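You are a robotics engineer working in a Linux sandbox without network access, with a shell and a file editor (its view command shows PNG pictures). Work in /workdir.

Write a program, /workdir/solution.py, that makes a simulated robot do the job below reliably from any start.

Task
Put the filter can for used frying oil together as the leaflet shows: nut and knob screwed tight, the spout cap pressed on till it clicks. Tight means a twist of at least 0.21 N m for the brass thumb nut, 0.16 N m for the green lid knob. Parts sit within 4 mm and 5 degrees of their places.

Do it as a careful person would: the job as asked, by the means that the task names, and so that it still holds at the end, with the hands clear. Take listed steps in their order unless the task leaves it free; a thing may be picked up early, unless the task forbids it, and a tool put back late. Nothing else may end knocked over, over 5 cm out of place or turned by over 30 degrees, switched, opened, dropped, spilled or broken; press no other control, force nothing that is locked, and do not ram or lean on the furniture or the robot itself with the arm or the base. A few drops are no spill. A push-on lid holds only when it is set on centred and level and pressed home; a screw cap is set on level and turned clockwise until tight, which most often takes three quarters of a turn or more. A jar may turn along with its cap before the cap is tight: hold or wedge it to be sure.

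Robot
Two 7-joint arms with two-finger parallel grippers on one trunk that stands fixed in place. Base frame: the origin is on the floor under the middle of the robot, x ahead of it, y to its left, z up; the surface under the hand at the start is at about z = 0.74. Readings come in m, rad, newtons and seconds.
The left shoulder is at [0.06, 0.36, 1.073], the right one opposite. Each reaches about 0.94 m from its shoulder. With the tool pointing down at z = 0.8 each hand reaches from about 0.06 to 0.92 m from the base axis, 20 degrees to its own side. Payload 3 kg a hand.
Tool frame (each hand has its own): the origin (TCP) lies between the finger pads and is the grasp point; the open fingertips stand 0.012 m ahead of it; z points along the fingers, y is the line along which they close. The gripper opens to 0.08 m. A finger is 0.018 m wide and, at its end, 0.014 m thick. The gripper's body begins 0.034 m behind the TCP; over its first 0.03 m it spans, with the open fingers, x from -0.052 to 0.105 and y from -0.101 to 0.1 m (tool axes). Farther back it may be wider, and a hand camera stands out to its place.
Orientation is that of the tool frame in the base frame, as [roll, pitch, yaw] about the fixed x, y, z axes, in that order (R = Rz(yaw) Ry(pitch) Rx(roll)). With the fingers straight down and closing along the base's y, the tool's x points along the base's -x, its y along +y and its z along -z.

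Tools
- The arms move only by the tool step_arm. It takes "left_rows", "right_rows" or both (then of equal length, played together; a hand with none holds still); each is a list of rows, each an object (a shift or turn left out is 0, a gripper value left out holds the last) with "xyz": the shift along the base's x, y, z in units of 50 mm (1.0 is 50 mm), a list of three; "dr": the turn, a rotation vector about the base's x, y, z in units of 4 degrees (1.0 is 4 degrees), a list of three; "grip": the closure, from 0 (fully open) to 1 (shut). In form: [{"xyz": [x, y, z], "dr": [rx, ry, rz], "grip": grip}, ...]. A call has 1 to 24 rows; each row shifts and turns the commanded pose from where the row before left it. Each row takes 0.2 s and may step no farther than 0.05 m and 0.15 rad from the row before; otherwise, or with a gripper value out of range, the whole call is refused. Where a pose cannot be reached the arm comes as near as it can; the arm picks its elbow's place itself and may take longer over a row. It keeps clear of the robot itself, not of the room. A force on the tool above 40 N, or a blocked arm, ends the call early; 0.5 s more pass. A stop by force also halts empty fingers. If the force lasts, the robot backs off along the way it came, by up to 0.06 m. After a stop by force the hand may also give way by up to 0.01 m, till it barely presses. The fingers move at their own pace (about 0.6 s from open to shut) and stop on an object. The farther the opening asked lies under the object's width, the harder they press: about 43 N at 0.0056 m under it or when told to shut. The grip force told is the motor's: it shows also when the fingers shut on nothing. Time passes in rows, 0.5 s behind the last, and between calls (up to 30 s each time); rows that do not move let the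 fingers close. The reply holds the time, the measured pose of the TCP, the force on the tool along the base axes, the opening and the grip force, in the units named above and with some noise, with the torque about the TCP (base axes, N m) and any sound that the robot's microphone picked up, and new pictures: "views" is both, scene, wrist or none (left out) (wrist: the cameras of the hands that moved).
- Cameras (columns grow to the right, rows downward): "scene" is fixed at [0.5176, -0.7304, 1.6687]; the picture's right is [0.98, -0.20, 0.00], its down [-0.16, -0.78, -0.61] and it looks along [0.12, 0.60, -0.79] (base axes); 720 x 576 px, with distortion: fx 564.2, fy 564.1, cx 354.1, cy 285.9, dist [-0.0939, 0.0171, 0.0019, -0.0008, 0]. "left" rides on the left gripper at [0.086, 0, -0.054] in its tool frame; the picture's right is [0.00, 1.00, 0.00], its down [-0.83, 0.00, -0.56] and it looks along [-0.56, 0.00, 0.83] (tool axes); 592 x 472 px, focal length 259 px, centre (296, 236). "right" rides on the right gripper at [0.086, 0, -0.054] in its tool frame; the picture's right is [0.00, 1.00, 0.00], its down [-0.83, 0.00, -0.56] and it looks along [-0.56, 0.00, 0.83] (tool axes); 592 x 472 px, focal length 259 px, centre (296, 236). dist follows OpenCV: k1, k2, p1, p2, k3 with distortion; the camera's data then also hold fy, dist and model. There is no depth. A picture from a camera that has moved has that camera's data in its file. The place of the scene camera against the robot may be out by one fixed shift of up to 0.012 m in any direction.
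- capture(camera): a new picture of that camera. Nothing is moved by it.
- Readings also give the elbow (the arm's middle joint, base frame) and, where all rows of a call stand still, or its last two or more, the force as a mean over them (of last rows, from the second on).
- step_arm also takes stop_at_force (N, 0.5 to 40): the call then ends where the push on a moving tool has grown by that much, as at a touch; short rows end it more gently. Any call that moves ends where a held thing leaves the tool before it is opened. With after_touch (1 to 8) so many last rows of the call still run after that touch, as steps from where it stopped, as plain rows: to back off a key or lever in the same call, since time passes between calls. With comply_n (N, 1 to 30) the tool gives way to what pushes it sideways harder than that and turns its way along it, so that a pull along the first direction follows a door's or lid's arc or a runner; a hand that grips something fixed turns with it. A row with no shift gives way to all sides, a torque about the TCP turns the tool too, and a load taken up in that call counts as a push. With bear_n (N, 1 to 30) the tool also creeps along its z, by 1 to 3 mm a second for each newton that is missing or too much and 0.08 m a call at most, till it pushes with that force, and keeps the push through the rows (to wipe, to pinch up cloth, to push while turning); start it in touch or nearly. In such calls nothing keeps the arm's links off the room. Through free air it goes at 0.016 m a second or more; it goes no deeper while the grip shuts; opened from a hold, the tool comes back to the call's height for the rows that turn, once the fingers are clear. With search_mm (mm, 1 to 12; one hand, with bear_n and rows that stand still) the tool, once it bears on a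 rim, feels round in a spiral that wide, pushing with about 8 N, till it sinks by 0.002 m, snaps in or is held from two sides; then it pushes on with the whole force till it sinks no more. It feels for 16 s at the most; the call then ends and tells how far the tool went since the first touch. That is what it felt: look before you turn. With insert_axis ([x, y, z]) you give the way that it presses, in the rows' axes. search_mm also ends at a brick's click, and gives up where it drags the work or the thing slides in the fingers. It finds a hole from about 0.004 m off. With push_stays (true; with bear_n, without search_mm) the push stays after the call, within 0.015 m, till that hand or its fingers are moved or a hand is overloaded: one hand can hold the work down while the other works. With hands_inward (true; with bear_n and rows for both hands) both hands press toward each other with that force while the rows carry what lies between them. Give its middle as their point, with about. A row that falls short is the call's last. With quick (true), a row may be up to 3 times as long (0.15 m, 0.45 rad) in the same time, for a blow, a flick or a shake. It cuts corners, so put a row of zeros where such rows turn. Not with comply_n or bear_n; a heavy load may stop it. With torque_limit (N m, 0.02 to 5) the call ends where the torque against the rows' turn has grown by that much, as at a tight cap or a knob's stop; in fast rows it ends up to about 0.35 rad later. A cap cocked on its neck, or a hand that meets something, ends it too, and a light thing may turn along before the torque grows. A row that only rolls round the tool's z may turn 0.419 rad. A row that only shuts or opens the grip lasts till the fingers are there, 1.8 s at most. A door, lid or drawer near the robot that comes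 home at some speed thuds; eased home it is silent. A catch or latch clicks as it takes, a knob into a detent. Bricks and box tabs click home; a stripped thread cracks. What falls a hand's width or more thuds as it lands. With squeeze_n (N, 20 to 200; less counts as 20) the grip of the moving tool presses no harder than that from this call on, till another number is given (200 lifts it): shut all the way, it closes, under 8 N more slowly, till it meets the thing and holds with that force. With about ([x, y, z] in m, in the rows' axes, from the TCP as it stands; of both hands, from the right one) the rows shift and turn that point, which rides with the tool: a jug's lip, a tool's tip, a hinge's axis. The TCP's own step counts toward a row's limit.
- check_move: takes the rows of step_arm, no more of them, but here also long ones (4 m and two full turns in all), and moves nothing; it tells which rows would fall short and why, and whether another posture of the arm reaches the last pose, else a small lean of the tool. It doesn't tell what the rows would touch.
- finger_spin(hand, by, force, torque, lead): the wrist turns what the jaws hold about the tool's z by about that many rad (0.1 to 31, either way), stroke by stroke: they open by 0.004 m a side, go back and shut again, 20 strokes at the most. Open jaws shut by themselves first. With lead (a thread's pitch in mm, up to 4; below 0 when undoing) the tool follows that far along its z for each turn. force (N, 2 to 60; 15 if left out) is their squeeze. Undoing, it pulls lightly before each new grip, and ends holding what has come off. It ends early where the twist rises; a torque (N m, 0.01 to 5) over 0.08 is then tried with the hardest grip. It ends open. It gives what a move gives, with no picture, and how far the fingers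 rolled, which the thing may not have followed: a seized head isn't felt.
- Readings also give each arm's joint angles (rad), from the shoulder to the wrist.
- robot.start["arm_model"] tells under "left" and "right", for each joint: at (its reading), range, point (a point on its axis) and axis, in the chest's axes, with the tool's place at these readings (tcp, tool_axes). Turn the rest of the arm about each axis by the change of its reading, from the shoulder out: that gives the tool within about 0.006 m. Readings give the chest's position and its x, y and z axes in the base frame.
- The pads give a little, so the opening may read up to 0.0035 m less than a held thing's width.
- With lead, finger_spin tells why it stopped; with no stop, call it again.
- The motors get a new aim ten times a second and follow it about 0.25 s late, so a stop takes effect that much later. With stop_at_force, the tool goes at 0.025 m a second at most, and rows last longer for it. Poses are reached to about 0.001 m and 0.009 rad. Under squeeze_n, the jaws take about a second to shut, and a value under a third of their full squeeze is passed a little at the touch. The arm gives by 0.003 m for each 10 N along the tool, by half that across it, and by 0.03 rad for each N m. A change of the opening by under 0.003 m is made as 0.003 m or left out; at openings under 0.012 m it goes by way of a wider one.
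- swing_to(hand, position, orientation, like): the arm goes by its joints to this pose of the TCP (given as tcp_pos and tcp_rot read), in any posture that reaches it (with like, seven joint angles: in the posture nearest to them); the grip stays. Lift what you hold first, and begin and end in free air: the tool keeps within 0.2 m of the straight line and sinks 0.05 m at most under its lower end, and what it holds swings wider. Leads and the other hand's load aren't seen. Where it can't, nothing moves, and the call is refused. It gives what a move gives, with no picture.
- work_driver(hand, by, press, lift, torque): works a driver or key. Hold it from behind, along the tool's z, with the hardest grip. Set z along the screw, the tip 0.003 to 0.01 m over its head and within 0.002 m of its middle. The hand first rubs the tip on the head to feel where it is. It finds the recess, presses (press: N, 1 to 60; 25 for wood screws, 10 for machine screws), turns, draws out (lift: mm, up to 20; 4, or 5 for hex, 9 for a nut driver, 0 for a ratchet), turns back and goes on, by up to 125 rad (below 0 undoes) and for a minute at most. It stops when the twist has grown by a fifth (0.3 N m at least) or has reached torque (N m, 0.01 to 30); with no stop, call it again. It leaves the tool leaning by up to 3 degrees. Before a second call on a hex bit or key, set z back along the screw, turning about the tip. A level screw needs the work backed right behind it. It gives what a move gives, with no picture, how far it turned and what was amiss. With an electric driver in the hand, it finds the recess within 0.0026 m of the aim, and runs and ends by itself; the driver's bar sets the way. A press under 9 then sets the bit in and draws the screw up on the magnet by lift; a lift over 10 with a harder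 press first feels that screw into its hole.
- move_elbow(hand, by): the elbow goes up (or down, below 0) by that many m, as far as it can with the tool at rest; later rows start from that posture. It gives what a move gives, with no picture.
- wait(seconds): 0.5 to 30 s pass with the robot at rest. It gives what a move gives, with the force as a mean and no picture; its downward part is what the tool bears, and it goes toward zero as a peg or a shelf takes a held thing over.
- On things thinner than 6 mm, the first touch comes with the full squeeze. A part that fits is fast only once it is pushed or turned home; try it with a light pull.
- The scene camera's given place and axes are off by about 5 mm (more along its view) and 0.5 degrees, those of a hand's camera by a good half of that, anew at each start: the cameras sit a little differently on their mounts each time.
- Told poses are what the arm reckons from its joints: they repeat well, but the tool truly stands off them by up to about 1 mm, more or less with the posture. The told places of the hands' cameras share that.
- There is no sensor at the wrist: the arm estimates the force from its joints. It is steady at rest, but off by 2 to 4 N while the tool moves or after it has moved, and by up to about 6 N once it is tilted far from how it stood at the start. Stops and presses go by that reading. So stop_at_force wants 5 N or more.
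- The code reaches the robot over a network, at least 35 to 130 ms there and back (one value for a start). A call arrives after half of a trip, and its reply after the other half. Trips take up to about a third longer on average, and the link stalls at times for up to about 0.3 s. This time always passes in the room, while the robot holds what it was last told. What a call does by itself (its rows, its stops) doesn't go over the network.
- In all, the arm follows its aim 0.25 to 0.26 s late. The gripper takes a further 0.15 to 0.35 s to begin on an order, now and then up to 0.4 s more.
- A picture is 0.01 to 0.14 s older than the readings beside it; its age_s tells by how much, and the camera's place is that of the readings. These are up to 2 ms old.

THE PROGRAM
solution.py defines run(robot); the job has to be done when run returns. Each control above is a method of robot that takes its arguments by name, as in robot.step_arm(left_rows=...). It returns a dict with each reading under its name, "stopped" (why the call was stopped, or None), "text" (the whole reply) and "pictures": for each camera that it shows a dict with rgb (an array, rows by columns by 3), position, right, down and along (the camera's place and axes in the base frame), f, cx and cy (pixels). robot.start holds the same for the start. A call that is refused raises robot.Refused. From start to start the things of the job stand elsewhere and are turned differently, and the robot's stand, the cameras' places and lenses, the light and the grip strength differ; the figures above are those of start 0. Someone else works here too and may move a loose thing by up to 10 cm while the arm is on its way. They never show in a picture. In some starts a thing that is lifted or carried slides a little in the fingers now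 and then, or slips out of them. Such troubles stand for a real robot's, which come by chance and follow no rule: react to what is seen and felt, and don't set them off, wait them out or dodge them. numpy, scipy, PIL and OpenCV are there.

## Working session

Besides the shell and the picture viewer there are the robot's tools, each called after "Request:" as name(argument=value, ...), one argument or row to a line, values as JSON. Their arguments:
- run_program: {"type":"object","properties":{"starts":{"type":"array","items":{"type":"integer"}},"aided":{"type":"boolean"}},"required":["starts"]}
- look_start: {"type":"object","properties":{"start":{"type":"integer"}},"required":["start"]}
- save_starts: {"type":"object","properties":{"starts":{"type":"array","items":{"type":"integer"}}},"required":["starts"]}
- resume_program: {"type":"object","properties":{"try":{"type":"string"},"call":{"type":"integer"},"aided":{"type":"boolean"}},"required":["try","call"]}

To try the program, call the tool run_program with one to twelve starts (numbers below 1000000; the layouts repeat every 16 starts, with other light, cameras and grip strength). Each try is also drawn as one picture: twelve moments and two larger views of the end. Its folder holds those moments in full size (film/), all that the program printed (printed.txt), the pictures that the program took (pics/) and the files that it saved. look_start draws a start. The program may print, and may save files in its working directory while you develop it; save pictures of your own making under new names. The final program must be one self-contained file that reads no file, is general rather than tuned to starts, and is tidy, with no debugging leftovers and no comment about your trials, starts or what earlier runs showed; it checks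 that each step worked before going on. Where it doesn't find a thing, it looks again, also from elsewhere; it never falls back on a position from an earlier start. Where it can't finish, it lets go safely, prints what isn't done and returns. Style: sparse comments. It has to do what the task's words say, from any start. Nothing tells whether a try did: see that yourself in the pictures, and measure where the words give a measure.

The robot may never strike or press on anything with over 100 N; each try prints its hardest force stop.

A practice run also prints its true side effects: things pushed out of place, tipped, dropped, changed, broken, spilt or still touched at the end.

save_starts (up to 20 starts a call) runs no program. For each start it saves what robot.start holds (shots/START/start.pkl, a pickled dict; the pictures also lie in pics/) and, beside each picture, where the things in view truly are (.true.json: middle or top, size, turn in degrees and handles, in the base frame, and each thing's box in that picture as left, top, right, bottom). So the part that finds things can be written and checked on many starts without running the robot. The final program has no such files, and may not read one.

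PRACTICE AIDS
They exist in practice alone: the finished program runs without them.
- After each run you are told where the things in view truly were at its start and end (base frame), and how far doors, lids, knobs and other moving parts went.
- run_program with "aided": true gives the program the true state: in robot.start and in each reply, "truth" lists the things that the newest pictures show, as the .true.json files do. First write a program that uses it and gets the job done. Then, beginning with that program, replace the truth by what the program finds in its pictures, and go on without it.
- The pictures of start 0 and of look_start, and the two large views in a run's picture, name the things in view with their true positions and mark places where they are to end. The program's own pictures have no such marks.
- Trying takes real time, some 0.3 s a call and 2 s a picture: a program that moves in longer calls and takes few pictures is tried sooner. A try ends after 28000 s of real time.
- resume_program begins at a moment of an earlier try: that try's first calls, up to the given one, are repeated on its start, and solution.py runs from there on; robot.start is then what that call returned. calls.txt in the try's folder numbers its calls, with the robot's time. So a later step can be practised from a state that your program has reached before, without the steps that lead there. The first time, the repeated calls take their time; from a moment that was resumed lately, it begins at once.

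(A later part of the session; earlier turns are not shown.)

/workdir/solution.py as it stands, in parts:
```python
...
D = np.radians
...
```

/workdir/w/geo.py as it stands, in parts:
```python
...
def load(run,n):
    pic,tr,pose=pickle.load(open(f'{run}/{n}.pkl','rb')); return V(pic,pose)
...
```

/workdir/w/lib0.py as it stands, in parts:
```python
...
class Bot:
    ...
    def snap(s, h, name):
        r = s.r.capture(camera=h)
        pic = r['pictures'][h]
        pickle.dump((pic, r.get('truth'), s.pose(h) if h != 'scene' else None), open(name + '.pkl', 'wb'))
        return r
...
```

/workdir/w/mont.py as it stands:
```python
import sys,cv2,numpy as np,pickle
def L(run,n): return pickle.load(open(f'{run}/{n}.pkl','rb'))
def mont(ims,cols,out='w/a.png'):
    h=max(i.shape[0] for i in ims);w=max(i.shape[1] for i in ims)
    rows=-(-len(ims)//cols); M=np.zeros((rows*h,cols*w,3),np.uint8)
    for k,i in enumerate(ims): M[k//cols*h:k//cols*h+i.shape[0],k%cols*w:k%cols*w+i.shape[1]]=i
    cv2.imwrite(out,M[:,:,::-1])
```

View /workdir/w/a.png

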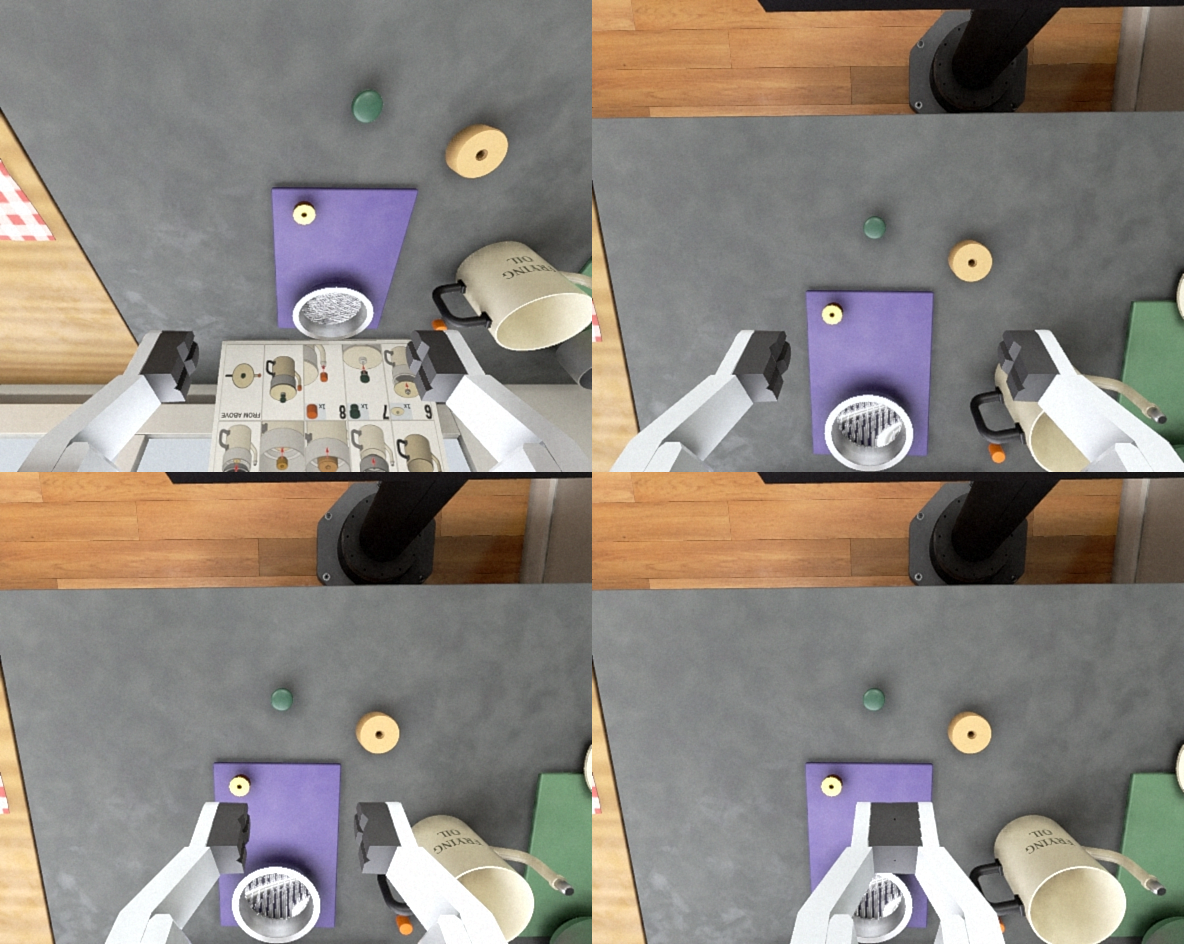

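```bash
cd /workdir; cat > w/t.py <<'E'
import sys; sys.path.insert(0,'w')
from mont import *
ims=[]
for run,h,k,x0,y0 in (('4','left',2,290,300),('0','right',2,290,310),('4','left',0,392,300),('0','right',0,392,300)):
    c=L('runs/015_start'+run,f'fing{k}')['pictures'][h]['rgb']
    z=3.5
    M=np.array([[z,0,-x0*z+(z-1)/2],[0,z,-y0*z+(z-1)/2]])
    im=cv2.warpAffine(c,M,(700,600),flags=cv2.INTER_CUBIC)
    for x in range(x0//20*20+20,x0+200,20): cv2.putText(im,str(x),(int((x-x0)*z)-12,12),0,.4,(255,255,0)); cv2.line(im,(int((x-x0+.5)*z),14),(int((x-x0+.5)*z),22),(255,255,0))
    for y in range(y0//20*20+20,y0+172,20): cv2.putText(im,str(y),(10,int((y-y0)*z)+5),0,.4,(255,255,0)); cv2.line(im,(0,int((y-y0+.5)*z)),(8,int((y-y0+.5)*z)),(255,255,0))
    ims.append(im)
mont(ims,2)
E
python w/t.py
```

```text
(no output)
```

View /workdir/w/a.png

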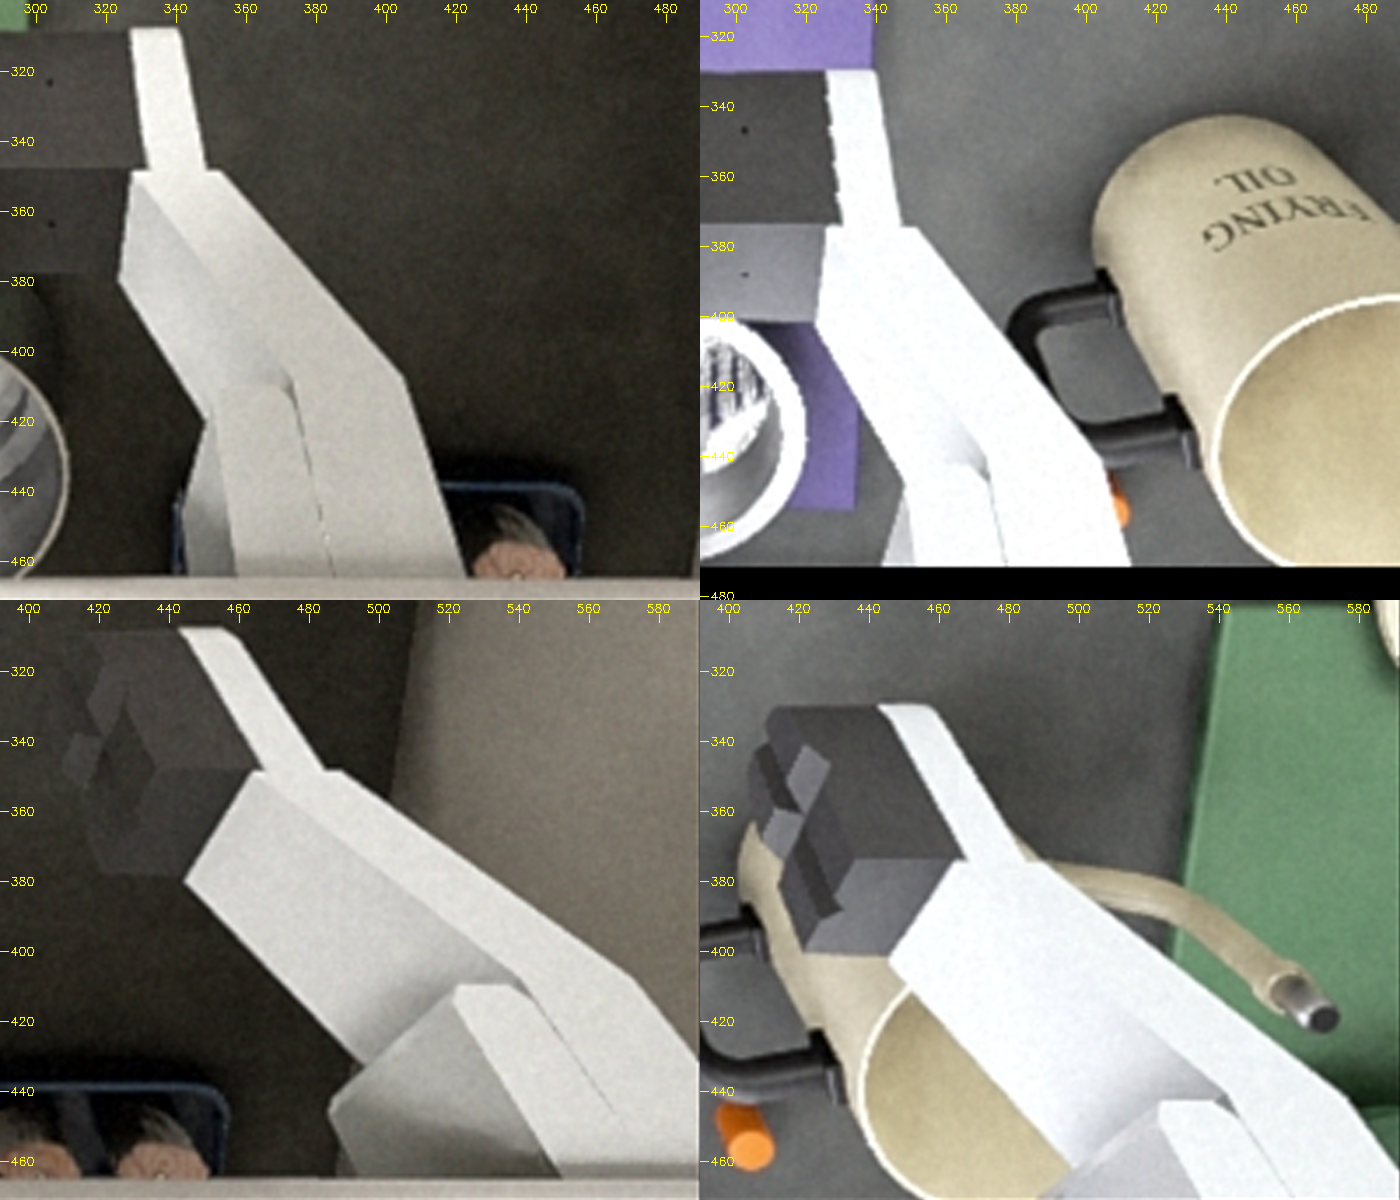

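```bash
mkdir -p /workdir/src && cd /workdir && cat > w/collect.py <<'E'
import numpy as np, pickle
from scipy.spatial.transform import Rotation as Rot
A=np.array; D=np.radians
DOWN = np.diag([-1.0, 1.0, -1.0]); UP=A([0,0,1.])
CAM_P = np.array([0.086, 0, -0.054]); CAM_A = np.array([-0.562, 0, 0.827])
SIDE={'left':1,'right':-1}
def rot(v): return Rot.from_rotvec(v).as_matrix()
def unit(v): return v/np.linalg.norm(v)
def wrap(a): return (a+np.pi)%(2*np.pi)-np.pi
def arm(h,p,R):
    S=A([.06,.36*SIDE[h],1.073]); z=R[:,2]; Q=p-.207*z
    f=unit((Q-S)*[1,1,0])
    for _ in range(4):
        u=unit(f-(f@z)*z); w=Q-.088*u-S; d=np.linalg.norm(w)
        dip=np.arccos(np.clip((d*d+.3928**2-.3266**2)/(2*d*.3928),-1,1))-.2116-np.arcsin(w[2]/d)
        f=np.cos(dip)*unit(w*[1,1,0])-np.sin(dip)*UP
    j7=SIDE[h]*np.arctan2(np.cross(u,R[:,0])@z,-u@R[:,0])
    return d,np.arccos(f@z),wrap(j7+.785)-.785
def run(robot):
    last=robot.start; log=[]
    def pose(h): return A(last[h+'_tcp_pos']),Rot.from_euler('xyz',last[h+'_tcp_rot']).as_matrix()
    def rows(h,p,R,n=None):
        p0,R0=pose(h); d=p-p0; w=Rot.from_matrix(R@R0.T).as_rotvec()
        n=n or max(1,int(np.ceil(max(np.linalg.norm(d)/.045,np.linalg.norm(w)/.14))))
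        return [dict(xyz=(d/n/.05).tolist(),dr=(np.degrees(w)/n/4).tolist()) for _ in range(n)]
    def go(h,p,R):
        nonlocal last
        r=rows(h,p,R)
        for i in range(0,len(r),24): last=robot.step_arm(**{h+'_rows':r[i:i+24]})
        print(h,np.round(p,3),'err',np.round(pose(h)[0]-p,4),np.round(arm(h,p,R),3),last[h+'_joint angles'],last['stopped'])
    def still(g,views,tag):
        nonlocal last
        if g is not None: robot.step_arm(left_rows=[dict(grip=g)],right_rows=[dict(grip=g)])
        last=robot.step_arm(**{h+'_rows':[dict()] for h in views},views='wrist')
        log.append((tag,dict(last)))
    for x,g in ((.56,None),(.70,1.0)):
        for h,s in SIDE.items(): go(h,A([x,.24*s,1.10]),rot([0,D(14),0])@DOWN)
        still(g,SIDE,'survey')
    for h,s in SIDE.items(): go(h,A([.45,.38*s,1.10]),DOWN)
    still(.5,SIDE,'park')
    robot.step_arm(left_rows=[dict(grip=0.)],right_rows=[dict(grip=0.)])
    T={}
    for tag,r in log:
        for t in r['truth']: T[t['name']]=t
    for h,s in SIDE.items():
        for name,t in sorted(T.items(),key=lambda k:-s*k[1]['centre'][1]):
            c=A(t['centre'])
            if 'board' in name or c[1]*s<0: continue
            b=np.arctan2(c[1]-.36*s,c[0]-.06)
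            for k,(dy,dist) in enumerate(((0,.25),(D(-65)*s,.23))):
                for pit in (0,10,20,30):
                    R=rot(D(pit)*A([np.sin(b),-np.cos(b),0]))@rot((b+dy)*UP)@DOWN
                    p=c-R@(CAM_A*dist+CAM_P)
                    p[2]=max(p[2],.90)
                    if arm(h,p,R)[0]<.70: break
                if p[0]>.84 and p[1]<-.02: continue
                go(h,p,R); still(None,[h],name)
        go(h,A([.45,.38*s,1.10]),DOWN)
    pickle.dump(log,open('log.pkl','wb'))
E
cp w/collect.py solution.py
```

```text
(no output)
```

Request:
run_program(
  starts=[2],
  aided=true,
)

```text
start 2: the program ran to its end; ended at 83 s after 50 calls; force stops 0; side effects: none; picture: runs/017_start2/film.png
truly, at the start (base frame, m): cream oil can middle [0.669, -0.076, 0.795], turned -85.0 degrees; filter bowl middle [0.759, 0.202, 0.788], turned -112.0 degrees; filter cartridge middle [0.439, -0.206, 0.754], turned 158.0 degrees; mesh sieve middle [0.716, -0.453, 0.76], turned -121.0 degrees; oil can lid middle [0.531, 0.16, 0.766], turned -167.0 degrees; brass thumb nut middle [0.527, -0.391, 0.757], turned 89.0 degrees; green lid knob middle [0.5, -0.461, 0.755], turned -8.0 degrees; spout cap middle [0.565, -0.226, 0.751], turned -9.0 degrees; green drying board middle [0.674, 0.154, 0.744], turned -89.0 degrees; purple drying board middle [0.649, -0.339, 0.744], turned -91.0 degrees
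truly, at the end (base frame, m): cream oil can middle [0.669, -0.076, 0.795], turned -85.0 degrees; filter bowl middle [0.759, 0.202, 0.788], turned -112.0 degrees; filter cartridge middle [0.439, -0.206, 0.754], turned 158.0 degrees; mesh sieve middle [0.716, -0.453, 0.76], turned -121.0 degrees; oil can lid middle [0.531, 0.16, 0.766], turned -167.0 degrees; brass thumb nut middle [0.527, -0.391, 0.757], turned 89.0 degrees; green lid knob middle [0.5, -0.461, 0.755], turned -8.0 degrees; spout cap middle [0.565, -0.226, 0.751], turned -9.0 degrees; purple drying board middle [0.649, -0.339, 0.744], turned -91.0 degrees
0.136, 0.935, 0.124, 1.19, -0.115, 0.681, -1.136] None
left [0.706 0.214 0.941] err [-0.0002  0.0001 -0.0003] [0.579 1.341 0.   ] [0.267, 0.48, -0.051, 1.745, 0.024, 0.916, -0.016] None
left [0.75  0.244 0.924] err [ 0.0002  0.0009 -0.0003] [ 0.614  1.384 -1.191] [0.054, 0.618, 0.134, 1.571, -0.093, 0.956, -1.143] None
left [0.481 0.181 0.919] err [-0.0006 -0.0005 -0.0001] [0.373 1.044 0.   ] [0.269, -0.012, 0.134, 2.534, 0.003, 0.62, 0.002] None
left [0.529 0.203 0.902] err [-0.0001 -0.0003 -0.0007] [ 0.409  1.032 -1.214] [0.187, 0.122, 0.134, 2.41, -0.03, 0.613, -1.194] None
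left [0.45 0.38 1.1 ] err [-0.0006 -0.0004  0.0009] [ 0.382  1.571 -0.051] [-0.101, -0.515, 0.045, 2.505, 0.024, 1.145, -0.072] None
right [ 0.447 -0.449  0.908] err [-0.0001  0.      0.0005] [0.312 0.979 0.   ] [-0.164, -0.143, -0.065, 2.726, -0.023, 0.562, 0.014] None
right [ 0.473 -0.495  0.9  ] err [ 0.0003  0.0005 -0.0003] [ 0.349  0.975 -1.225] [-0.133, -0.021, -0.185, 2.609, 0.0, 0.559, -1.227] None
right [ 0.662 -0.445  0.913] err [ 0.0007 -0.0001  0.    ] [0.522 1.197 0.   ] [0.031, 0.384, -0.18, 1.986, 0.089, 0.78, -0.059] None
right [ 0.692 -0.489  0.9  ] err [ 0.0008  0.0005 -0.0003] [ 0.559  1.233 -1.195] [-0.201, 0.497, 0.002, 1.831, -0.003, 0.817, -1.187] None
right [ 0.473 -0.387  0.91 ] err [-0.0005 -0.0003  0.0004] [0.328 0.992 0.   ] [-0.024, -0.108, -0.044, 2.683, -0.017, 0.56, 0.019] None
right [ 0.506 -0.429  0.9  ] err [-0.0005  0.      0.0009] [ 0.365  0.987 -1.221] [-0.028, 0.019, -0.126, 2.553, 0.01, 0.578, -1.234] None
right [ 0.512 -0.24   0.904] err [-0.      0.0002 -0.0008] [0.382 1.011 0.   ] [0.192, 0.054, 0.068, 2.499, -0.014, 0.593, 0.012] None
right [ 0.557 -0.269  0.9  ] err [-0.0007 -0.0005  0.001 ] [ 0.419  1.038 -1.212] [0.072, 0.147, 0.106, 2.379, -0.014, 0.618, -1.204] None
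right [ 0.389 -0.227  0.907] err [ 0.0006 -0.0001 -0.0007] [0.27  0.967 0.   ] [0.178, -0.265, 0.234, 2.861, 0.12, 0.543, -0.084] None
right [ 0.437 -0.249  0.9  ] err [0.0009 0.0002 0.    ] [ 0.307  0.951 -1.234] [0.255, -0.131, 0.033, 2.745, -0.002, 0.524, -1.237] None
right [ 0.62  -0.099  0.948] err [-0.001   0.0002 -0.0002] [0.536 1.284 0.   ] [0.375, 0.342, 0.065, 1.943, -0.021, 0.855, 0.019] None
right [ 0.669 -0.119  0.931] err [-0.0003 -0.      0.0002] [ 0.571  1.31  -1.194] [0.187, 0.483, 0.215, 1.778, -0.131, 0.897, -1.114] None
right [ 0.45 -0.38  1.1 ] err [ 0.0002  0.0003 -0.0001] [ 0.382  1.571 -0.051] [-0.075, -0.513, 0.021, 2.508, 0.016, 1.14, -0.066] None
```

```bash
cd /workdir; sed -i 's/-.2116-np.arcsin/+.2116-np.arcsin/' w/collect.py; sed -i "s/^        print(h,np.round(p,3),'err'/        if last['stopped'] or np.linalg.norm(pose(h)[0]-p)>.003: print(h,np.round(p,3),'err'/" w/collect.py; cp w/collect.py solution.py
```

```text
(no output)
```

Request:
run_program(
  starts=[0,1,3,5,7,8,10,12,13,14,15],
  aided=true,
)

```text
start 0: the program ran to its end; ended at 71 s after 44 calls; force stops 0; side effects: none; picture: runs/018_start0/film.png
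truly, at the start (base frame, m): cream oil can middle [0.743, -0.071, 0.795], turned -77.0 degrees; filter bowl middle [0.904, 0.17, 0.788], turned -109.0 degrees; filter cartridge middle [0.54, -0.184, 0.754], turned -167.0 degrees; mesh sieve middle [0.819, -0.338, 0.761], turned 89.0 degrees; oil can lid middle [0.594, 0.2, 0.764], turned 18.0 degrees; brass thumb nut middle [0.621, -0.39, 0.757], turned 89.0 degrees; green lid knob middle [0.489, -0.324, 0.755], turned 9.0 degrees; spout cap middle [0.883, -0.121, 0.749], turned 72.0 degrees; purple drying board middle [0.741, -0.337, 0.744], turned -91.0 degrees; green drying board middle [0.76, 0.162, 0.744], turned -90.0 degrees
truly, at the end (base frame, m): cream oil can middle [0.743, -0.071, 0.795], turned -77.0 degrees; filter bowl middle [0.904, 0.17, 0.788], turned -109.0 degrees; filter cartridge middle [0.54, -0.184, 0.754], turned -167.0 degrees; mesh sieve middle [0.819, -0.338, 0.761], turned 89.0 degrees; oil can lid middle [0.594, 0.2, 0.764], turned 18.0 degrees; brass thumb nut middle [0.621, -0.39, 0.757], turned 89.0 degrees; green lid knob middle [0.489, -0.324, 0.755], turned 9.0 degrees; spout cap middle [0.883, -0.121, 0.749], turned 72.0 degrees

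start 1: the program ran to its end; ended at 78 s after 50 calls; force stops 0; side effects: none; picture: runs/018_start1/film.png
truly, at the start (base frame, m): cream oil can middle [0.664, 0.018, 0.795], turned -87.0 degrees; filter bowl middle [0.754, 0.272, 0.788], turned 95.0 degrees; filter cartridge middle [0.486, -0.157, 0.759], turned 34.0 degrees; mesh sieve middle [0.731, -0.246, 0.761], turned 87.0 degrees; oil can lid middle [0.459, 0.267, 0.764], turned -162.0 degrees; brass thumb nut middle [0.531, -0.291, 0.757], turned 87.0 degrees; green lid knob middle [0.622, -0.242, 0.763], turned -51.0 degrees; spout cap middle [0.792, -0.019, 0.749], turned 157.0 degrees; green drying board middle [0.63, 0.268, 0.744], turned -95.0 degrees; purple drying board middle [0.653, -0.242, 0.744], turned -93.0 degrees
truly, at the end (base frame, m): cream oil can middle [0.664, 0.018, 0.795], turned -87.0 degrees; filter bowl middle [0.754, 0.272, 0.788], turned 95.0 degrees; filter cartridge middle [0.486, -0.157, 0.759], turned 34.0 degrees; mesh sieve middle [0.731, -0.246, 0.761], turned 87.0 degrees; oil can lid middle [0.459, 0.267, 0.764], turned -162.0 degrees; brass thumb nut middle [0.531, -0.291, 0.757], turned 87.0 degrees; green lid knob middle [0.622, -0.242, 0.763], turned -51.0 degrees; spout cap middle [0.792, -0.019, 0.749], turned 157.0 degrees; green drying board middle [0.63, 0.268, 0.744], turned -95.0 degrees; purple drying board middle [0.653, -0.242, 0.744], turned -93.0 degrees

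start 3: the program ran to its end; ended at 74 s after 46 calls; force stops 0; side effects: none; picture: runs/018_start3/film.png
truly, at the start (base frame, m): cream oil can middle [0.7, -0.028, 0.795], turned -90.0 degrees; filter bowl middle [0.843, 0.247, 0.788], turned -105.0 degrees; filter cartridge middle [0.536, -0.258, 0.759], turned 85.0 degrees; mesh sieve middle [0.782, -0.267, 0.761], turned 94.0 degrees; oil can lid middle [0.653, 0.256, 0.766], turned 33.0 degrees; brass thumb nut middle [0.588, -0.335, 0.757], turned 94.0 degrees; green lid knob middle [0.644, -0.199, 0.763], turned -156.0 degrees; spout cap middle [0.507, -0.143, 0.749], turned -165.0 degrees; green drying board middle [0.711, 0.198, 0.744], turned -91.0 degrees; purple drying board middle [0.704, -0.272, 0.744], turned -86.0 degrees
truly, at the end (base frame, m): cream oil can middle [0.7, -0.028, 0.795], turned -90.0 degrees; filter bowl middle [0.843, 0.247, 0.788], turned -105.0 degrees; filter cartridge middle [0.536, -0.258, 0.759], turned 85.0 degrees; mesh sieve middle [0.782, -0.267, 0.761], turned 94.0 degrees; oil can lid middle [0.653, 0.256, 0.766], turned 33.0 degrees; brass thumb nut middle [0.588, -0.335, 0.757], turned 94.0 degrees; green lid knob middle [0.644, -0.199, 0.763], turned -156.0 degrees; spout cap middle [0.507, -0.143, 0.749], turned -165.0 degrees

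start 5: the program ran to its end; ended at 82 s after 50 calls; force stops 0; side effects: none; picture: runs/018_start5/film.png
truly, at the start (base frame, m): cream oil can middle [0.65, -0.028, 0.795], turned -90.0 degrees; filter bowl middle [0.768, 0.275, 0.788], turned 167.0 degrees; filter cartridge middle [0.503, 0.05, 0.754], turned -134.0 degrees; mesh sieve middle [0.733, -0.278, 0.761], turned 90.0 degrees; oil can lid middle [0.832, 0.031, 0.758], turned -67.0 degrees; brass thumb nut middle [0.535, -0.333, 0.757], turned 90.0 degrees; green lid knob middle [0.609, -0.395, 0.755], turned -140.0 degrees; spout cap middle [0.772, -0.15, 0.749], turned 172.0 degrees; purple drying board middle [0.655, -0.278, 0.744], turned -90.0 degrees; green drying board middle [0.655, 0.212, 0.744], turned -90.0 degrees
truly, at the end (base frame, m): cream oil can middle [0.65, -0.028, 0.795], turned -90.0 degrees; filter bowl middle [0.768, 0.275, 0.788], turned 167.0 degrees; filter cartridge middle [0.503, 0.05, 0.754], turned -134.0 degrees; mesh sieve middle [0.733, -0.278, 0.761], turned 90.0 degrees; oil can lid middle [0.832, 0.031, 0.758], turned -67.0 degrees; brass thumb nut middle [0.535, -0.333, 0.757], turned 90.0 degrees; green lid knob middle [0.609, -0.395, 0.755], turned -140.0 degrees; spout cap middle [0.772, -0.15, 0.749], turned 172.0 degrees; purple drying board middle [0.655, -0.278, 0.744], turned -90.0 degrees; green drying board middle [0.655, 0.212, 0.744], turned -90.0 degrees

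start 7: the program ran to its end; ended at 72 s after 44 calls; force stops 0; side effects: none; picture: runs/018_start7/film.png
truly, at the start (base frame, m): cream oil can middle [0.725, 0.01, 0.795], turned -92.0 degrees; filter bowl middle [0.832, 0.317, 0.788], turned -143.0 degrees; filter cartridge middle [0.869, -0.121, 0.759], turned -172.0 degrees; mesh sieve middle [0.814, -0.308, 0.761], turned -128.0 degrees; oil can lid middle [0.596, 0.284, 0.766], turned -122.0 degrees; brass thumb nut middle [0.63, -0.284, 0.757], turned 87.0 degrees; green lid knob middle [0.439, -0.132, 0.755], turned -78.0 degrees; spout cap middle [0.51, -0.101, 0.749], turned -146.0 degrees; purple drying board middle [0.752, -0.235, 0.744], turned -93.0 degrees; green drying board middle [0.752, 0.265, 0.744], turned -94.0 degrees
truly, at the end (base frame, m): cream oil can middle [0.725, 0.01, 0.795], turned -92.0 degrees; filter bowl middle [0.832, 0.317, 0.788], turned -143.0 degrees; filter cartridge middle [0.869, -0.121, 0.759], turned -172.0 degrees; mesh sieve middle [0.814, -0.308, 0.761], turned -128.0 degrees; oil can lid middle [0.596, 0.284, 0.766], turned -122.0 degrees; brass thumb nut middle [0.63, -0.284, 0.757], turned 87.0 degrees; green lid knob middle [0.439, -0.132, 0.755], turned -78.0 degrees; spout cap middle [0.51, -0.101, 0.749], turned -146.0 degrees

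start 8: the program ran to its end; ended at 72 s after 46 calls; force stops 0; side effects: none; picture: runs/018_start8/film.png
truly, at the start (base frame, m): cream oil can middle [0.698, 0.017, 0.795], turned -91.0 degrees; filter bowl middle [0.867, 0.077, 0.78], turned -147.0 degrees; filter cartridge middle [0.575, -0.17, 0.762], turned -2.0 degrees; mesh sieve middle [0.742, -0.22, 0.761], turned 79.0 degrees; oil can lid middle [0.712, 0.36, 0.766], turned 83.0 degrees; brass thumb nut middle [0.585, -0.283, 0.757], turned 90.0 degrees; green lid knob middle [0.472, -0.087, 0.755], turned 16.0 degrees; spout cap middle [0.522, -0.318, 0.749], turned -153.0 degrees; green drying board middle [0.714, 0.269, 0.744], turned -90.0 degrees; purple drying board middle [0.705, -0.228, 0.744], turned -90.0 degrees
truly, at the end (base frame, m): cream oil can middle [0.698, 0.017, 0.795], turned -91.0 degrees; filter bowl middle [0.867, 0.077, 0.78], turned -147.0 degrees; filter cartridge middle [0.575, -0.17, 0.762], turned -2.0 degrees; mesh sieve middle [0.742, -0.22, 0.761], turned 79.0 degrees; oil can lid middle [0.712, 0.36, 0.766], turned 83.0 degrees; brass thumb nut middle [0.585, -0.283, 0.757], turned 90.0 degrees; green lid knob middle [0.472, -0.087, 0.755], turned 16.0 degrees; spout cap middle [0.522, -0.318, 0.749], turned -153.0 degrees

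start 10: the program ran to its end; ended at 72 s after 46 calls; force stops 0; side effects: none; picture: runs/018_start10/film.png
truly, at the start (base frame, m): cream oil can middle [0.652, 0.033, 0.795], turned -91.0 degrees; filter bowl middle [0.821, 0.322, 0.786], turned -131.0 degrees; filter cartridge middle [0.446, -0.145, 0.754], turned 98.0 degrees; mesh sieve middle [0.737, -0.224, 0.761], turned 91.0 degrees; oil can lid middle [0.471, 0.267, 0.764], turned -162.0 degrees; brass thumb nut middle [0.54, -0.283, 0.757], turned 91.0 degrees; green lid knob middle [0.701, -0.342, 0.755], turned -78.0 degrees; spout cap middle [0.527, 0.126, 0.749], turned -173.0 degrees; green drying board middle [0.655, 0.262, 0.744], turned -90.0 degrees; purple drying board middle [0.659, -0.226, 0.744], turned -89.0 degrees
truly, at the end (base frame, m): cream oil can middle [0.652, 0.033, 0.795], turned -91.0 degrees; filter bowl middle [0.821, 0.322, 0.786], turned -131.0 degrees; filter cartridge middle [0.446, -0.145, 0.754], turned 98.0 degrees; mesh sieve middle [0.737, -0.224, 0.761], turned 91.0 degrees; oil can lid middle [0.471, 0.267, 0.764], turned -162.0 degrees; brass thumb nut middle [0.54, -0.283, 0.757], turned 91.0 degrees; green lid knob middle [0.701, -0.342, 0.755], turned -78.0 degrees; spout cap middle [0.527, 0.126, 0.749], turned -173.0 degrees; green drying board middle [0.655, 0.262, 0.744], turned -90.0 degrees; purple drying board middle [0.659, -0.226, 0.744], turned -89.0 degrees

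start 12: the program ran to its end; ended at 78 s after 48 calls; force stops 0; side effects: none; picture: runs/018_start12/film.png
truly, at the start (base frame, m): cream oil can middle [0.65, 0.123, 0.795], turned -87.0 degrees; filter bowl middle [0.718, 0.458, 0.786], turned 51.0 degrees; filter cartridge middle [0.778, 0.182, 0.754], turned 81.0 degrees; mesh sieve middle [0.711, -0.18, 0.761], turned -90.0 degrees; oil can lid middle [0.463, 0.317, 0.763], turned 144.0 degrees; brass thumb nut middle [0.535, -0.183, 0.757], turned 90.0 degrees; green lid knob middle [0.598, -0.089, 0.763], turned 133.0 degrees; spout cap middle [0.406, -0.229, 0.749], turned 149.0 degrees; purple drying board middle [0.655, -0.128, 0.744], turned -90.0 degrees; green drying board middle [0.653, 0.366, 0.744], turned -96.0 degrees; filter can leaflet middle [0.934, -0.137, 0.873], turned -90.0 degrees
truly, at the end (base frame, m): cream oil can middle [0.65, 0.123, 0.795], turned -87.0 degrees; filter bowl middle [0.718, 0.458, 0.786], turned 51.0 degrees; filter cartridge middle [0.778, 0.182, 0.754], turned 81.0 degrees; mesh sieve middle [0.711, -0.18, 0.761], turned -90.0 degrees; oil can lid middle [0.463, 0.317, 0.763], turned 144.0 degrees; brass thumb nut middle [0.535, -0.183, 0.757], turned 90.0 degrees; green lid knob middle [0.598, -0.089, 0.763], turned 133.0 degrees; spout cap middle [0.406, -0.229, 0.749], turned 149.0 degrees; green drying board middle [0.653, 0.366, 0.744], turned -96.0 degrees

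start 13: the program ran to its end; ended at 72 s after 46 calls; force stops 0; side effects: none; picture: runs/018_start13/film.png
truly, at the start (base frame, m): cream oil can middle [0.703, 0.077, 0.795], turned -90.0 degrees; filter bowl middle [0.914, 0.147, 0.78], turned -60.0 degrees; filter cartridge middle [0.459, -0.109, 0.754], turned 2.0 degrees; mesh sieve middle [0.783, -0.178, 0.761], turned 90.0 degrees; oil can lid middle [0.609, 0.325, 0.766], turned 146.0 degrees; brass thumb nut middle [0.585, -0.233, 0.757], turned 90.0 degrees; green lid knob middle [0.564, -0.299, 0.755], turned -117.0 degrees; spout cap middle [0.699, -0.057, 0.751], turned -177.0 degrees; purple drying board middle [0.705, -0.178, 0.744], turned -90.0 degrees; green drying board middle [0.709, 0.304, 0.744], turned -90.0 degrees
truly, at the end (base frame, m): cream oil can middle [0.623, 0.041, 0.795], turned -91.0 degrees; filter bowl middle [0.914, 0.147, 0.78], turned -60.0 degrees; filter cartridge middle [0.459, -0.109, 0.754], turned 2.0 degrees; mesh sieve middle [0.783, -0.178, 0.761], turned 90.0 degrees; oil can lid middle [0.609, 0.325, 0.766], turned 146.0 degrees; brass thumb nut middle [0.585, -0.233, 0.757], turned 90.0 degrees; green lid knob middle [0.564, -0.299, 0.755], turned -117.0 degrees; spout cap middle [0.699, -0.057, 0.751], turned -177.0 degrees; green drying board middle [0.709, 0.304, 0.744], turned -90.0 degrees

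start 14: the program ran to its end; ended at 79 s after 46 calls; force stops 0; side effects: none; picture: runs/018_start14/film.png
truly, at the start (base frame, m): cream oil can middle [0.681, -0.036, 0.795], turned -96.0 degrees; filter bowl middle [0.822, 0.28, 0.788], turned -91.0 degrees; filter cartridge middle [0.464, -0.153, 0.754], turned -4.0 degrees; mesh sieve middle [0.748, -0.262, 0.761], turned -164.0 degrees; oil can lid middle [0.572, 0.196, 0.766], turned -91.0 degrees; brass thumb nut middle [0.585, -0.333, 0.757], turned 90.0 degrees; green lid knob middle [0.633, -0.431, 0.755], turned -94.0 degrees; spout cap middle [0.815, -0.373, 0.757], turned 6.0 degrees; green drying board middle [0.681, 0.214, 0.744], turned -82.0 degrees; purple drying board middle [0.705, -0.278, 0.744], turned -90.0 degrees
truly, at the end (base frame, m): cream oil can middle [0.681, -0.036, 0.795], turned -96.0 degrees; filter bowl middle [0.822, 0.28, 0.788], turned -91.0 degrees; filter cartridge middle [0.464, -0.153, 0.754], turned -4.0 degrees; mesh sieve middle [0.748, -0.262, 0.761], turned -164.0 degrees; oil can lid middle [0.572, 0.196, 0.766], turned -91.0 degrees; brass thumb nut middle [0.585, -0.333, 0.757], turned 90.0 degrees; green lid knob middle [0.633, -0.431, 0.755], turned -94.0 degrees; spout cap middle [0.815, -0.373, 0.757], turned 6.0 degrees; purple drying board middle [0.705, -0.278, 0.744], turned -90.0 degrees

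start 15: the program ran to its end; ended at 78 s after 48 calls; force stops 0; side effects: none; picture: runs/018_start15/film.png
truly, at the start (base frame, m): cream oil can middle [0.646, 0.143, 0.795], turned -93.0 degrees; filter bowl middle [0.825, 0.199, 0.78], turned 152.0 degrees; filter cartridge middle [0.418, -0.264, 0.754], turned -162.0 degrees; mesh sieve middle [0.643, -0.095, 0.761], turned 3.0 degrees; oil can lid middle [0.711, 0.44, 0.766], turned -141.0 degrees; brass thumb nut middle [0.535, -0.183, 0.757], turned 90.0 degrees; green lid knob middle [0.742, -0.248, 0.755], turned -147.0 degrees; spout cap middle [0.362, -0.036, 0.749], turned -74.0 degrees; purple drying board middle [0.655, -0.128, 0.744], turned -90.0 degrees; green drying board middle [0.671, 0.39, 0.744], turned -88.0 degrees; filter can leaflet middle [0.929, -0.15, 0.873], turned -89.0 degrees
truly, at the end (base frame, m): cream oil can middle [0.646, 0.143, 0.795], turned -93.0 degrees; filter bowl middle [0.825, 0.199, 0.78], turned 152.0 degrees; filter cartridge middle [0.418, -0.264, 0.754], turned -162.0 degrees; mesh sieve middle [0.643, -0.095, 0.761], turned 3.0 degrees; brass thumb nut middle [0.535, -0.183, 0.757], turned 90.0 degrees; green lid knob middle [0.742, -0.248, 0.755], turned -147.0 degrees; spout cap middle [0.362, -0.036, 0.749], turned -74.0 degrees; green drying board middle [0.671, 0.39, 0.744], turned -88.0 degrees
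```

```bash
ls /workdir/runs
```

```text
002_start4
003_start4
004_start4
005_start4
006_start4
007_start4
008_start4
009_start4
010_start4
011_start4
012_start4
013_start4
014_start4
015_start0
015_start1
015_start4
017_start2
018_start0
018_start1
018_start10
018_start12
018_start13
018_start14
018_start15
018_start3
018_start5
018_start7
018_start8
```

```bash
cd /workdir; cat > w/fingfit.py <<'E'
import sys,glob,pickle,cv2,numpy as np
sys.path.insert(0,'w')
from scipy.spatial.transform import Rotation as Rot
from scipy.optimize import least_squares
from scipy.sparse import lil_matrix
np.set_printoptions(precision=3,suppress=True,linewidth=200)
A=np.array
CP=A([.086,0,-.054]); a=np.arcsin(.5621)
CR=A([[0,1,0],[-np.cos(a),0,-np.sin(a)],[-np.sin(a),0,np.cos(a)]]).T
F=258.7;C=A([295.5,235.5])
def proj(P,x):
    q=(P-CP-x[...,:3])@(CR@Rot.from_rotvec(x[3:6]).as_matrix())
    return q[...,:2]/q[...,2:]*F+C
u0=A([(326.8,307.9),(340.5,307.9),(348.5,347.6),(352.5,348.5),(405,406.8),(422.2,462.5),(332.2,347.6),(327.9,348.8),(323.6,380.5),(348.5,419.6)])
u1=A([442.8,456.5,484.8,488.8,572.8,615.6,468.8,464.5,444.5,483.5])
d=F*.04/(u1-u0[:,0])
V=(np.c_[(u0-C)/F,np.ones(10)]*d[:,None])@CR.T+CP
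V[:,1]-=.0028; V+=A([.009,0,.012])-V[0]*[1,0,1]
print(V*1000)
E=[(0,1,4),(1,2,8),(3,4,16),(4,5,8),(6,0,8),(8,7,6),(9,8,10)]
def pts(V,op):
    P=[];T=[]
    for i,j,n in E:
        t=np.linspace(.2,.8,n) if n<5 else np.linspace(.1,.9,n)
        P.append(V[i]+t[:,None]*(V[j]-V[i])+[0,op/2,0]); T.append(np.tile((V[j]-V[i]),(n,1)))
    P=np.vstack(P);T=np.vstack(T); T=T/np.linalg.norm(T,axis=1)[:,None]
    return np.vstack([P,P*[1,-1,1]]),np.vstack([T,-T*[1,-1,1]])
def uvn(V,op,x):
    P,T=pts(V,op); uv=proj(P,x); t=proj(P+1e-4*T,x)-uv; t/=np.linalg.norm(t,axis=1)[:,None]
    return uv,np.c_[t[:,1],-t[:,0]]
def samp(im,uv):
    s=uv.shape[:-1]; uv=uv.reshape(s[0],-1,2).astype(np.float32)
    return cv2.remap(im,uv[...,0],uv[...,1],cv2.INTER_LINEAR,borderMode=cv2.BORDER_REPLICATE).reshape(s)
def meas(im,uv,n,w):
    s=np.arange(-w-1,w+1.01,.25); S=samp(im,uv[:,None]+n[:,None]*s[:,None])
    g=S[:,:-6]-S[:,6:]; k=g.argmax(1); ok=(k>0)&(k<g.shape[1]-1)&(uv[:,0]>4)&(uv[:,0]<587)&(uv[:,1]<450)
    k=np.clip(k,1,g.shape[1]-2); i=np.arange(len(k)); a,b,c=g[i,k-1],g[i,k],g[i,k+1]
    off=s[3:-3][k]+.25*np.clip(.5*(a-c)/(a-2*b+c-1e-9),-1,1)
    return uv+n*off[:,None],ok&(b>12)
def coarse(pics,V):
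    g=np.arange(-.012,.0121,.0015); X=np.stack(np.meshgrid(g,g,g),-1).reshape(-1,3); sc=0
    for im,op in pics:
        b=cv2.GaussianBlur(im,(0,0),1.5); P,T=pts(V,op); _,n=uvn(V,op,np.zeros(6))
        q=(P[None]-CP-X[:,None])@CR; uv=q[...,:2]/q[...,2:]*F+C
        sc=sc+np.clip(samp(b,uv-2*n)-samp(b,uv+2*n),0,60).sum(1)
    return np.r_[X[sc.argmax()],0,0,0,0]
SIG=A([.003]*3+[.005]*3+[.5])
def fitcam(pics,V,x,ws=(5,3,2)):
    for w in ws:
        M=[]
        for im,op in pics:
            uv,n=uvn(V,op,x); m,ok=meas(im,uv,n,w); M.append((op,m,n,ok))
        f=lambda x:np.r_[np.concatenate([(((proj(pts(V,op)[0],x)-m)*n).sum(1)+x[6])[ok] for op,m,n,ok in M])/.4,x/SIG]
        r=least_squares(f,x,x_scale=SIG,loss='soft_l1'); x=r.x
    return x,M,np.median(np.abs(r.fun))*.4
if __name__=='__main__':
    sets=[]
    gray=lambda p:cv2.GaussianBlur(p['rgb'].astype(np.float32).mean(2),(0,0),.7)
    for f in sorted(glob.glob('runs/01[78]_*/log.pkl')):
        log=pickle.load(open(f,'rb'))
        for h in ('left','right'):
            rs=[r for t,r in log if h in r['pictures']][:5]
            sets.append((f[5:-8]+h,[(gray(r['pictures'][h]),r[h+'_opening']) for r in rs]))
    X=[coarse(p[:3],V) for _,p in sets]
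    for it in range(3):
        R=[fitcam(p,V,x) for (_,p),x in zip(sets,X)]; X=A([r[0] for r in R]); print('med',A([r[2] for r in R]))
        V0=V.copy()
        def f(z):
            V=z[:30].reshape(10,3); X=z[30:].reshape(-1,7); o=[]
            for x,r in zip(X,R):
                o+=[(((proj(pts(V,op)[0],x)-m)*n).sum(1)+x[6])[ok]/.4 for op,m,n,ok in r[1]]+[x/SIG]
            return o+[((V-V0)/.002).ravel()]
        z=np.r_[V.ravel(),X.ravel()]; o=f(z); S=lil_matrix((sum(map(len,o)),len(z))); S[:,:30]=1; k=0
        for i in range(len(sets)):
            n=sum(map(len,o[6*i:6*i+6])); S[k:k+n,30+7*i:37+7*i]=1; k+=n
        sc=np.r_[[.001]*30,np.tile(SIG,len(sets))]
        for _ in range(6):
            r0=np.concatenate(f(z)); w=1/np.sqrt(np.sqrt(1+r0**2)); w[np.abs(r0)>4]*=.3
            from scipy.optimize._numdiff import approx_derivative
            J=approx_derivative(lambda y:np.concatenate(f(z+y*sc)),np.zeros(len(z)),method='2-point',abs_step=1e-4,sparsity=S).toarray()
            z=z-sc*np.linalg.solve((J*w[:,None]**2).T@J,(J*w[:,None]**2).T@r0)
        V=z[:30].reshape(10,3); X=z[30:].reshape(-1,7); print(V*1000)
    for (n,p),x in zip(sets,X): print(n,x[:3]*1000,np.degrees(x[3:6]),round(x[6],2),(fitcam(p[:2],V,coarse(p[:2],V))[0]-x)[:6]*([1000]*3+[57.3]*3))
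    pickle.dump((V,{n:x for (n,_),x in zip(sets,X)}),open('w/fing.pkl','wb'))
E
time python w/fingfit.py
```

```text
[[  9.      7.993  12.   ]
 [  9.     12.717  12.   ]
 [  9.907  12.754  -3.447]
 [  9.689  13.928  -3.596]
 [ 11.355  23.303 -19.696]
 [ 10.886  23.405 -29.884]
 [ 10.061   7.947  -3.545]
 [  9.77    6.688  -3.742]
 [ -7.997   6.497  -3.923]
 [ -8.41   12.904 -15.012]]
med [0.282 0.282 0.291 0.277 0.35  0.322 0.336 0.303 0.297 0.297 0.327 0.319 0.323 0.37  0.314 0.301 0.316 0.268 0.353 0.325 0.282 0.294 0.333 0.292]
[[  9.652   8.105   9.94 ]
 [  9.56   13.036   9.873]
 [  9.803  12.986  -4.013]
 [  9.699  13.141  -3.445]
 [ 11.393  23.493 -21.619]
 [ 11.416  23.511 -30.178]
 [  9.982   8.075  -5.83 ]
 [ 11.641   6.822  -5.373]
 [ -7.577   6.695  -5.509]
 [ -8.513  12.214 -14.968]]
med [0.185 0.196 0.214 0.197 0.209 0.19  0.203 0.158 0.159 0.175 0.173 0.192 0.16  0.197 0.238 0.195 0.182 0.19  0.172 0.162 0.237 0.205 0.165 0.252]
[[  9.889   8.091   9.031]
 [  9.724  13.088   9.028]
 [ 10.052  12.986  -4.141]
 [  9.861  12.808  -3.756]
 [ 11.618  23.49  -22.454]
 [ 11.551  23.528 -30.116]
 [ 10.094   8.09   -5.528]
 [ 11.472   6.805  -6.235]
 [ -7.378   6.691  -6.368]
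 [ -8.158  11.905 -15.366]]
med [0.192 0.202 0.204 0.217 0.201 0.169 0.193 0.167 0.174 0.168 0.149 0.188 0.174 0.198 0.228 0.215 0.159 0.19  0.195 0.185 0.215 0.204 0.159 0.253]
[[  9.982   8.096   8.638]
 [  9.829  13.093   8.618]
 [ 10.14   13.01   -4.08 ]
 [  9.956  12.582  -3.772]
 [ 11.753  23.487 -22.89 ]
 [ 11.675  23.53  -30.303]
 [ 10.242   8.08   -5.329]
 [ 11.146   6.793  -6.67 ]
 [ -7.255   6.696  -6.785]
 [ -8.016  11.726 -15.488]]
017_start2left [-3.924  0.091  4.257] [-0.212  0.073 -0.135] 0.0 [-0.009 -0.08  -0.126  0.084  0.045 -0.015]
017_start2right [-0.451 -2.04   2.957] [ 0.279  0.004 -0.25 ] 0.1 [ 0.066  0.178  0.069 -0.039 -0.07   0.05 ]
018_start0left [ 0.601 -1.211 -1.93 ] [-0.071  0.033  0.148] 0.04 [ 0.231 -0.153  0.237 -0.183  0.079 -0.029]
018_start0right [ 0.125 -1.444  7.91 ] [-0.065 -0.366  0.258] 0.06 [-0.024  0.046 -0.108  0.098 -0.027  0.007]
018_start1left [ 1.59  -0.153 -0.568] [-0.418 -0.015 -0.02 ] 0.24 [ 0.047  0.034  0.039 -0.013 -0.001  0.034]
018_start1right [-5.458  1.203  2.879] [-0.265  0.132  0.263] -0.06 [-0.069 -0.01  -0.198  0.135  0.016  0.01 ]
018_start10left [0.371 0.817 1.499] [ 0.291  0.272 -0.021] 0.08 [ 0.038  0.002  0.021 -0.004 -0.002 -0.01 ]
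018_start10right [-3.568  1.355  3.88 ] [0.278 0.196 0.304] -0.08 [ 0.028  0.003 -0.033  0.034 -0.005  0.006]
018_start12left [ 4.524  0.093 -5.661] [ 0.069  0.046 -0.034] 0.1 [ 0.027 -0.043 -0.023  0.016  0.026 -0.   ]
018_start12right [ 0.422 -0.989  0.903] [-0.049  0.119 -0.082] 0.11 [ 0.032  0.085  0.008  0.005 -0.062  0.008]
018_start13left [-0.795  0.601 -1.229] [0.14  0.069 0.066] -0.03 [-0.006 -0.057 -0.007  0.028  0.034 -0.005]
018_start13right [ 2.332  2.165 -3.254] [-0.04   0.087  0.051] 0.21 [ 0.058  0.019  0.068 -0.042  0.002  0.018]
018_start14left [1.938 1.063 1.164] [-0.205  0.09  -0.189] -0.05 [ 0.039  0.    -0.009  0.007 -0.004 -0.004]
018_start14right [-1.508 -0.588  1.631] [-0.133 -0.114 -0.066] -0.05 [-0.042 -0.008 -0.182  0.122  0.001 -0.003]
018_start15left [-0.318 -0.091 -2.036] [ 0.083 -0.087  0.071] 0.06 [ 0.118 -0.037  0.039 -0.02   0.016 -0.001]
018_start15right [-2.058 -1.394  2.215] [-0.103 -0.019 -0.01 ] 0.03 [ 0.008  0.115 -0.036  0.055 -0.056  0.028]
018_start3left [ 0.321 -1.385 -3.389] [ 0.119  0.045 -0.456] -0.06 [ 0.062  0.045  0.026 -0.021 -0.021  0.005]
018_start3right [-2.749  1.75   5.439] [-0.031 -0.18  -0.197] 0.01 [-0.01   0.043 -0.12   0.101 -0.03   0.001]
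018_start5left [ 1.6    5.583 -3.707] [ 0.172 -0.236 -0.02 ] 0.07 [ 0.096 -0.068  0.135 -0.074  0.034 -0.024]
018_start5right [ 0.012 -0.998  0.936] [ 0.105 -0.312 -0.128] -0.01 [-0.083  0.036 -0.203  0.158 -0.01   0.01 ]
018_start7left [ 0.347  2.599 -4.86 ] [ 0.182 -0.111  0.32 ] 0.1 [ 0.132 -0.068  0.082 -0.06   0.042  0.014]
018_start7right [ 0.916 -1.231 -0.883] [0.14  0.073 0.212] -0.02 [-0.038  0.053 -0.163  0.12  -0.026  0.022]
018_start8left [-1.235 -0.269  0.247] [-0.395 -0.094  0.003] 0.02 [ 0.004 -0.015 -0.114  0.072  0.014  0.012]
018_start8right [1.838 1.575 0.513] [ 0.007 -0.121  0.21 ] 0.38 [-0.061 -0.004 -0.2    0.128 -0.004 -0.005]
real	0m36.944s
user	0m39.003s
sys	0m0.672s
```

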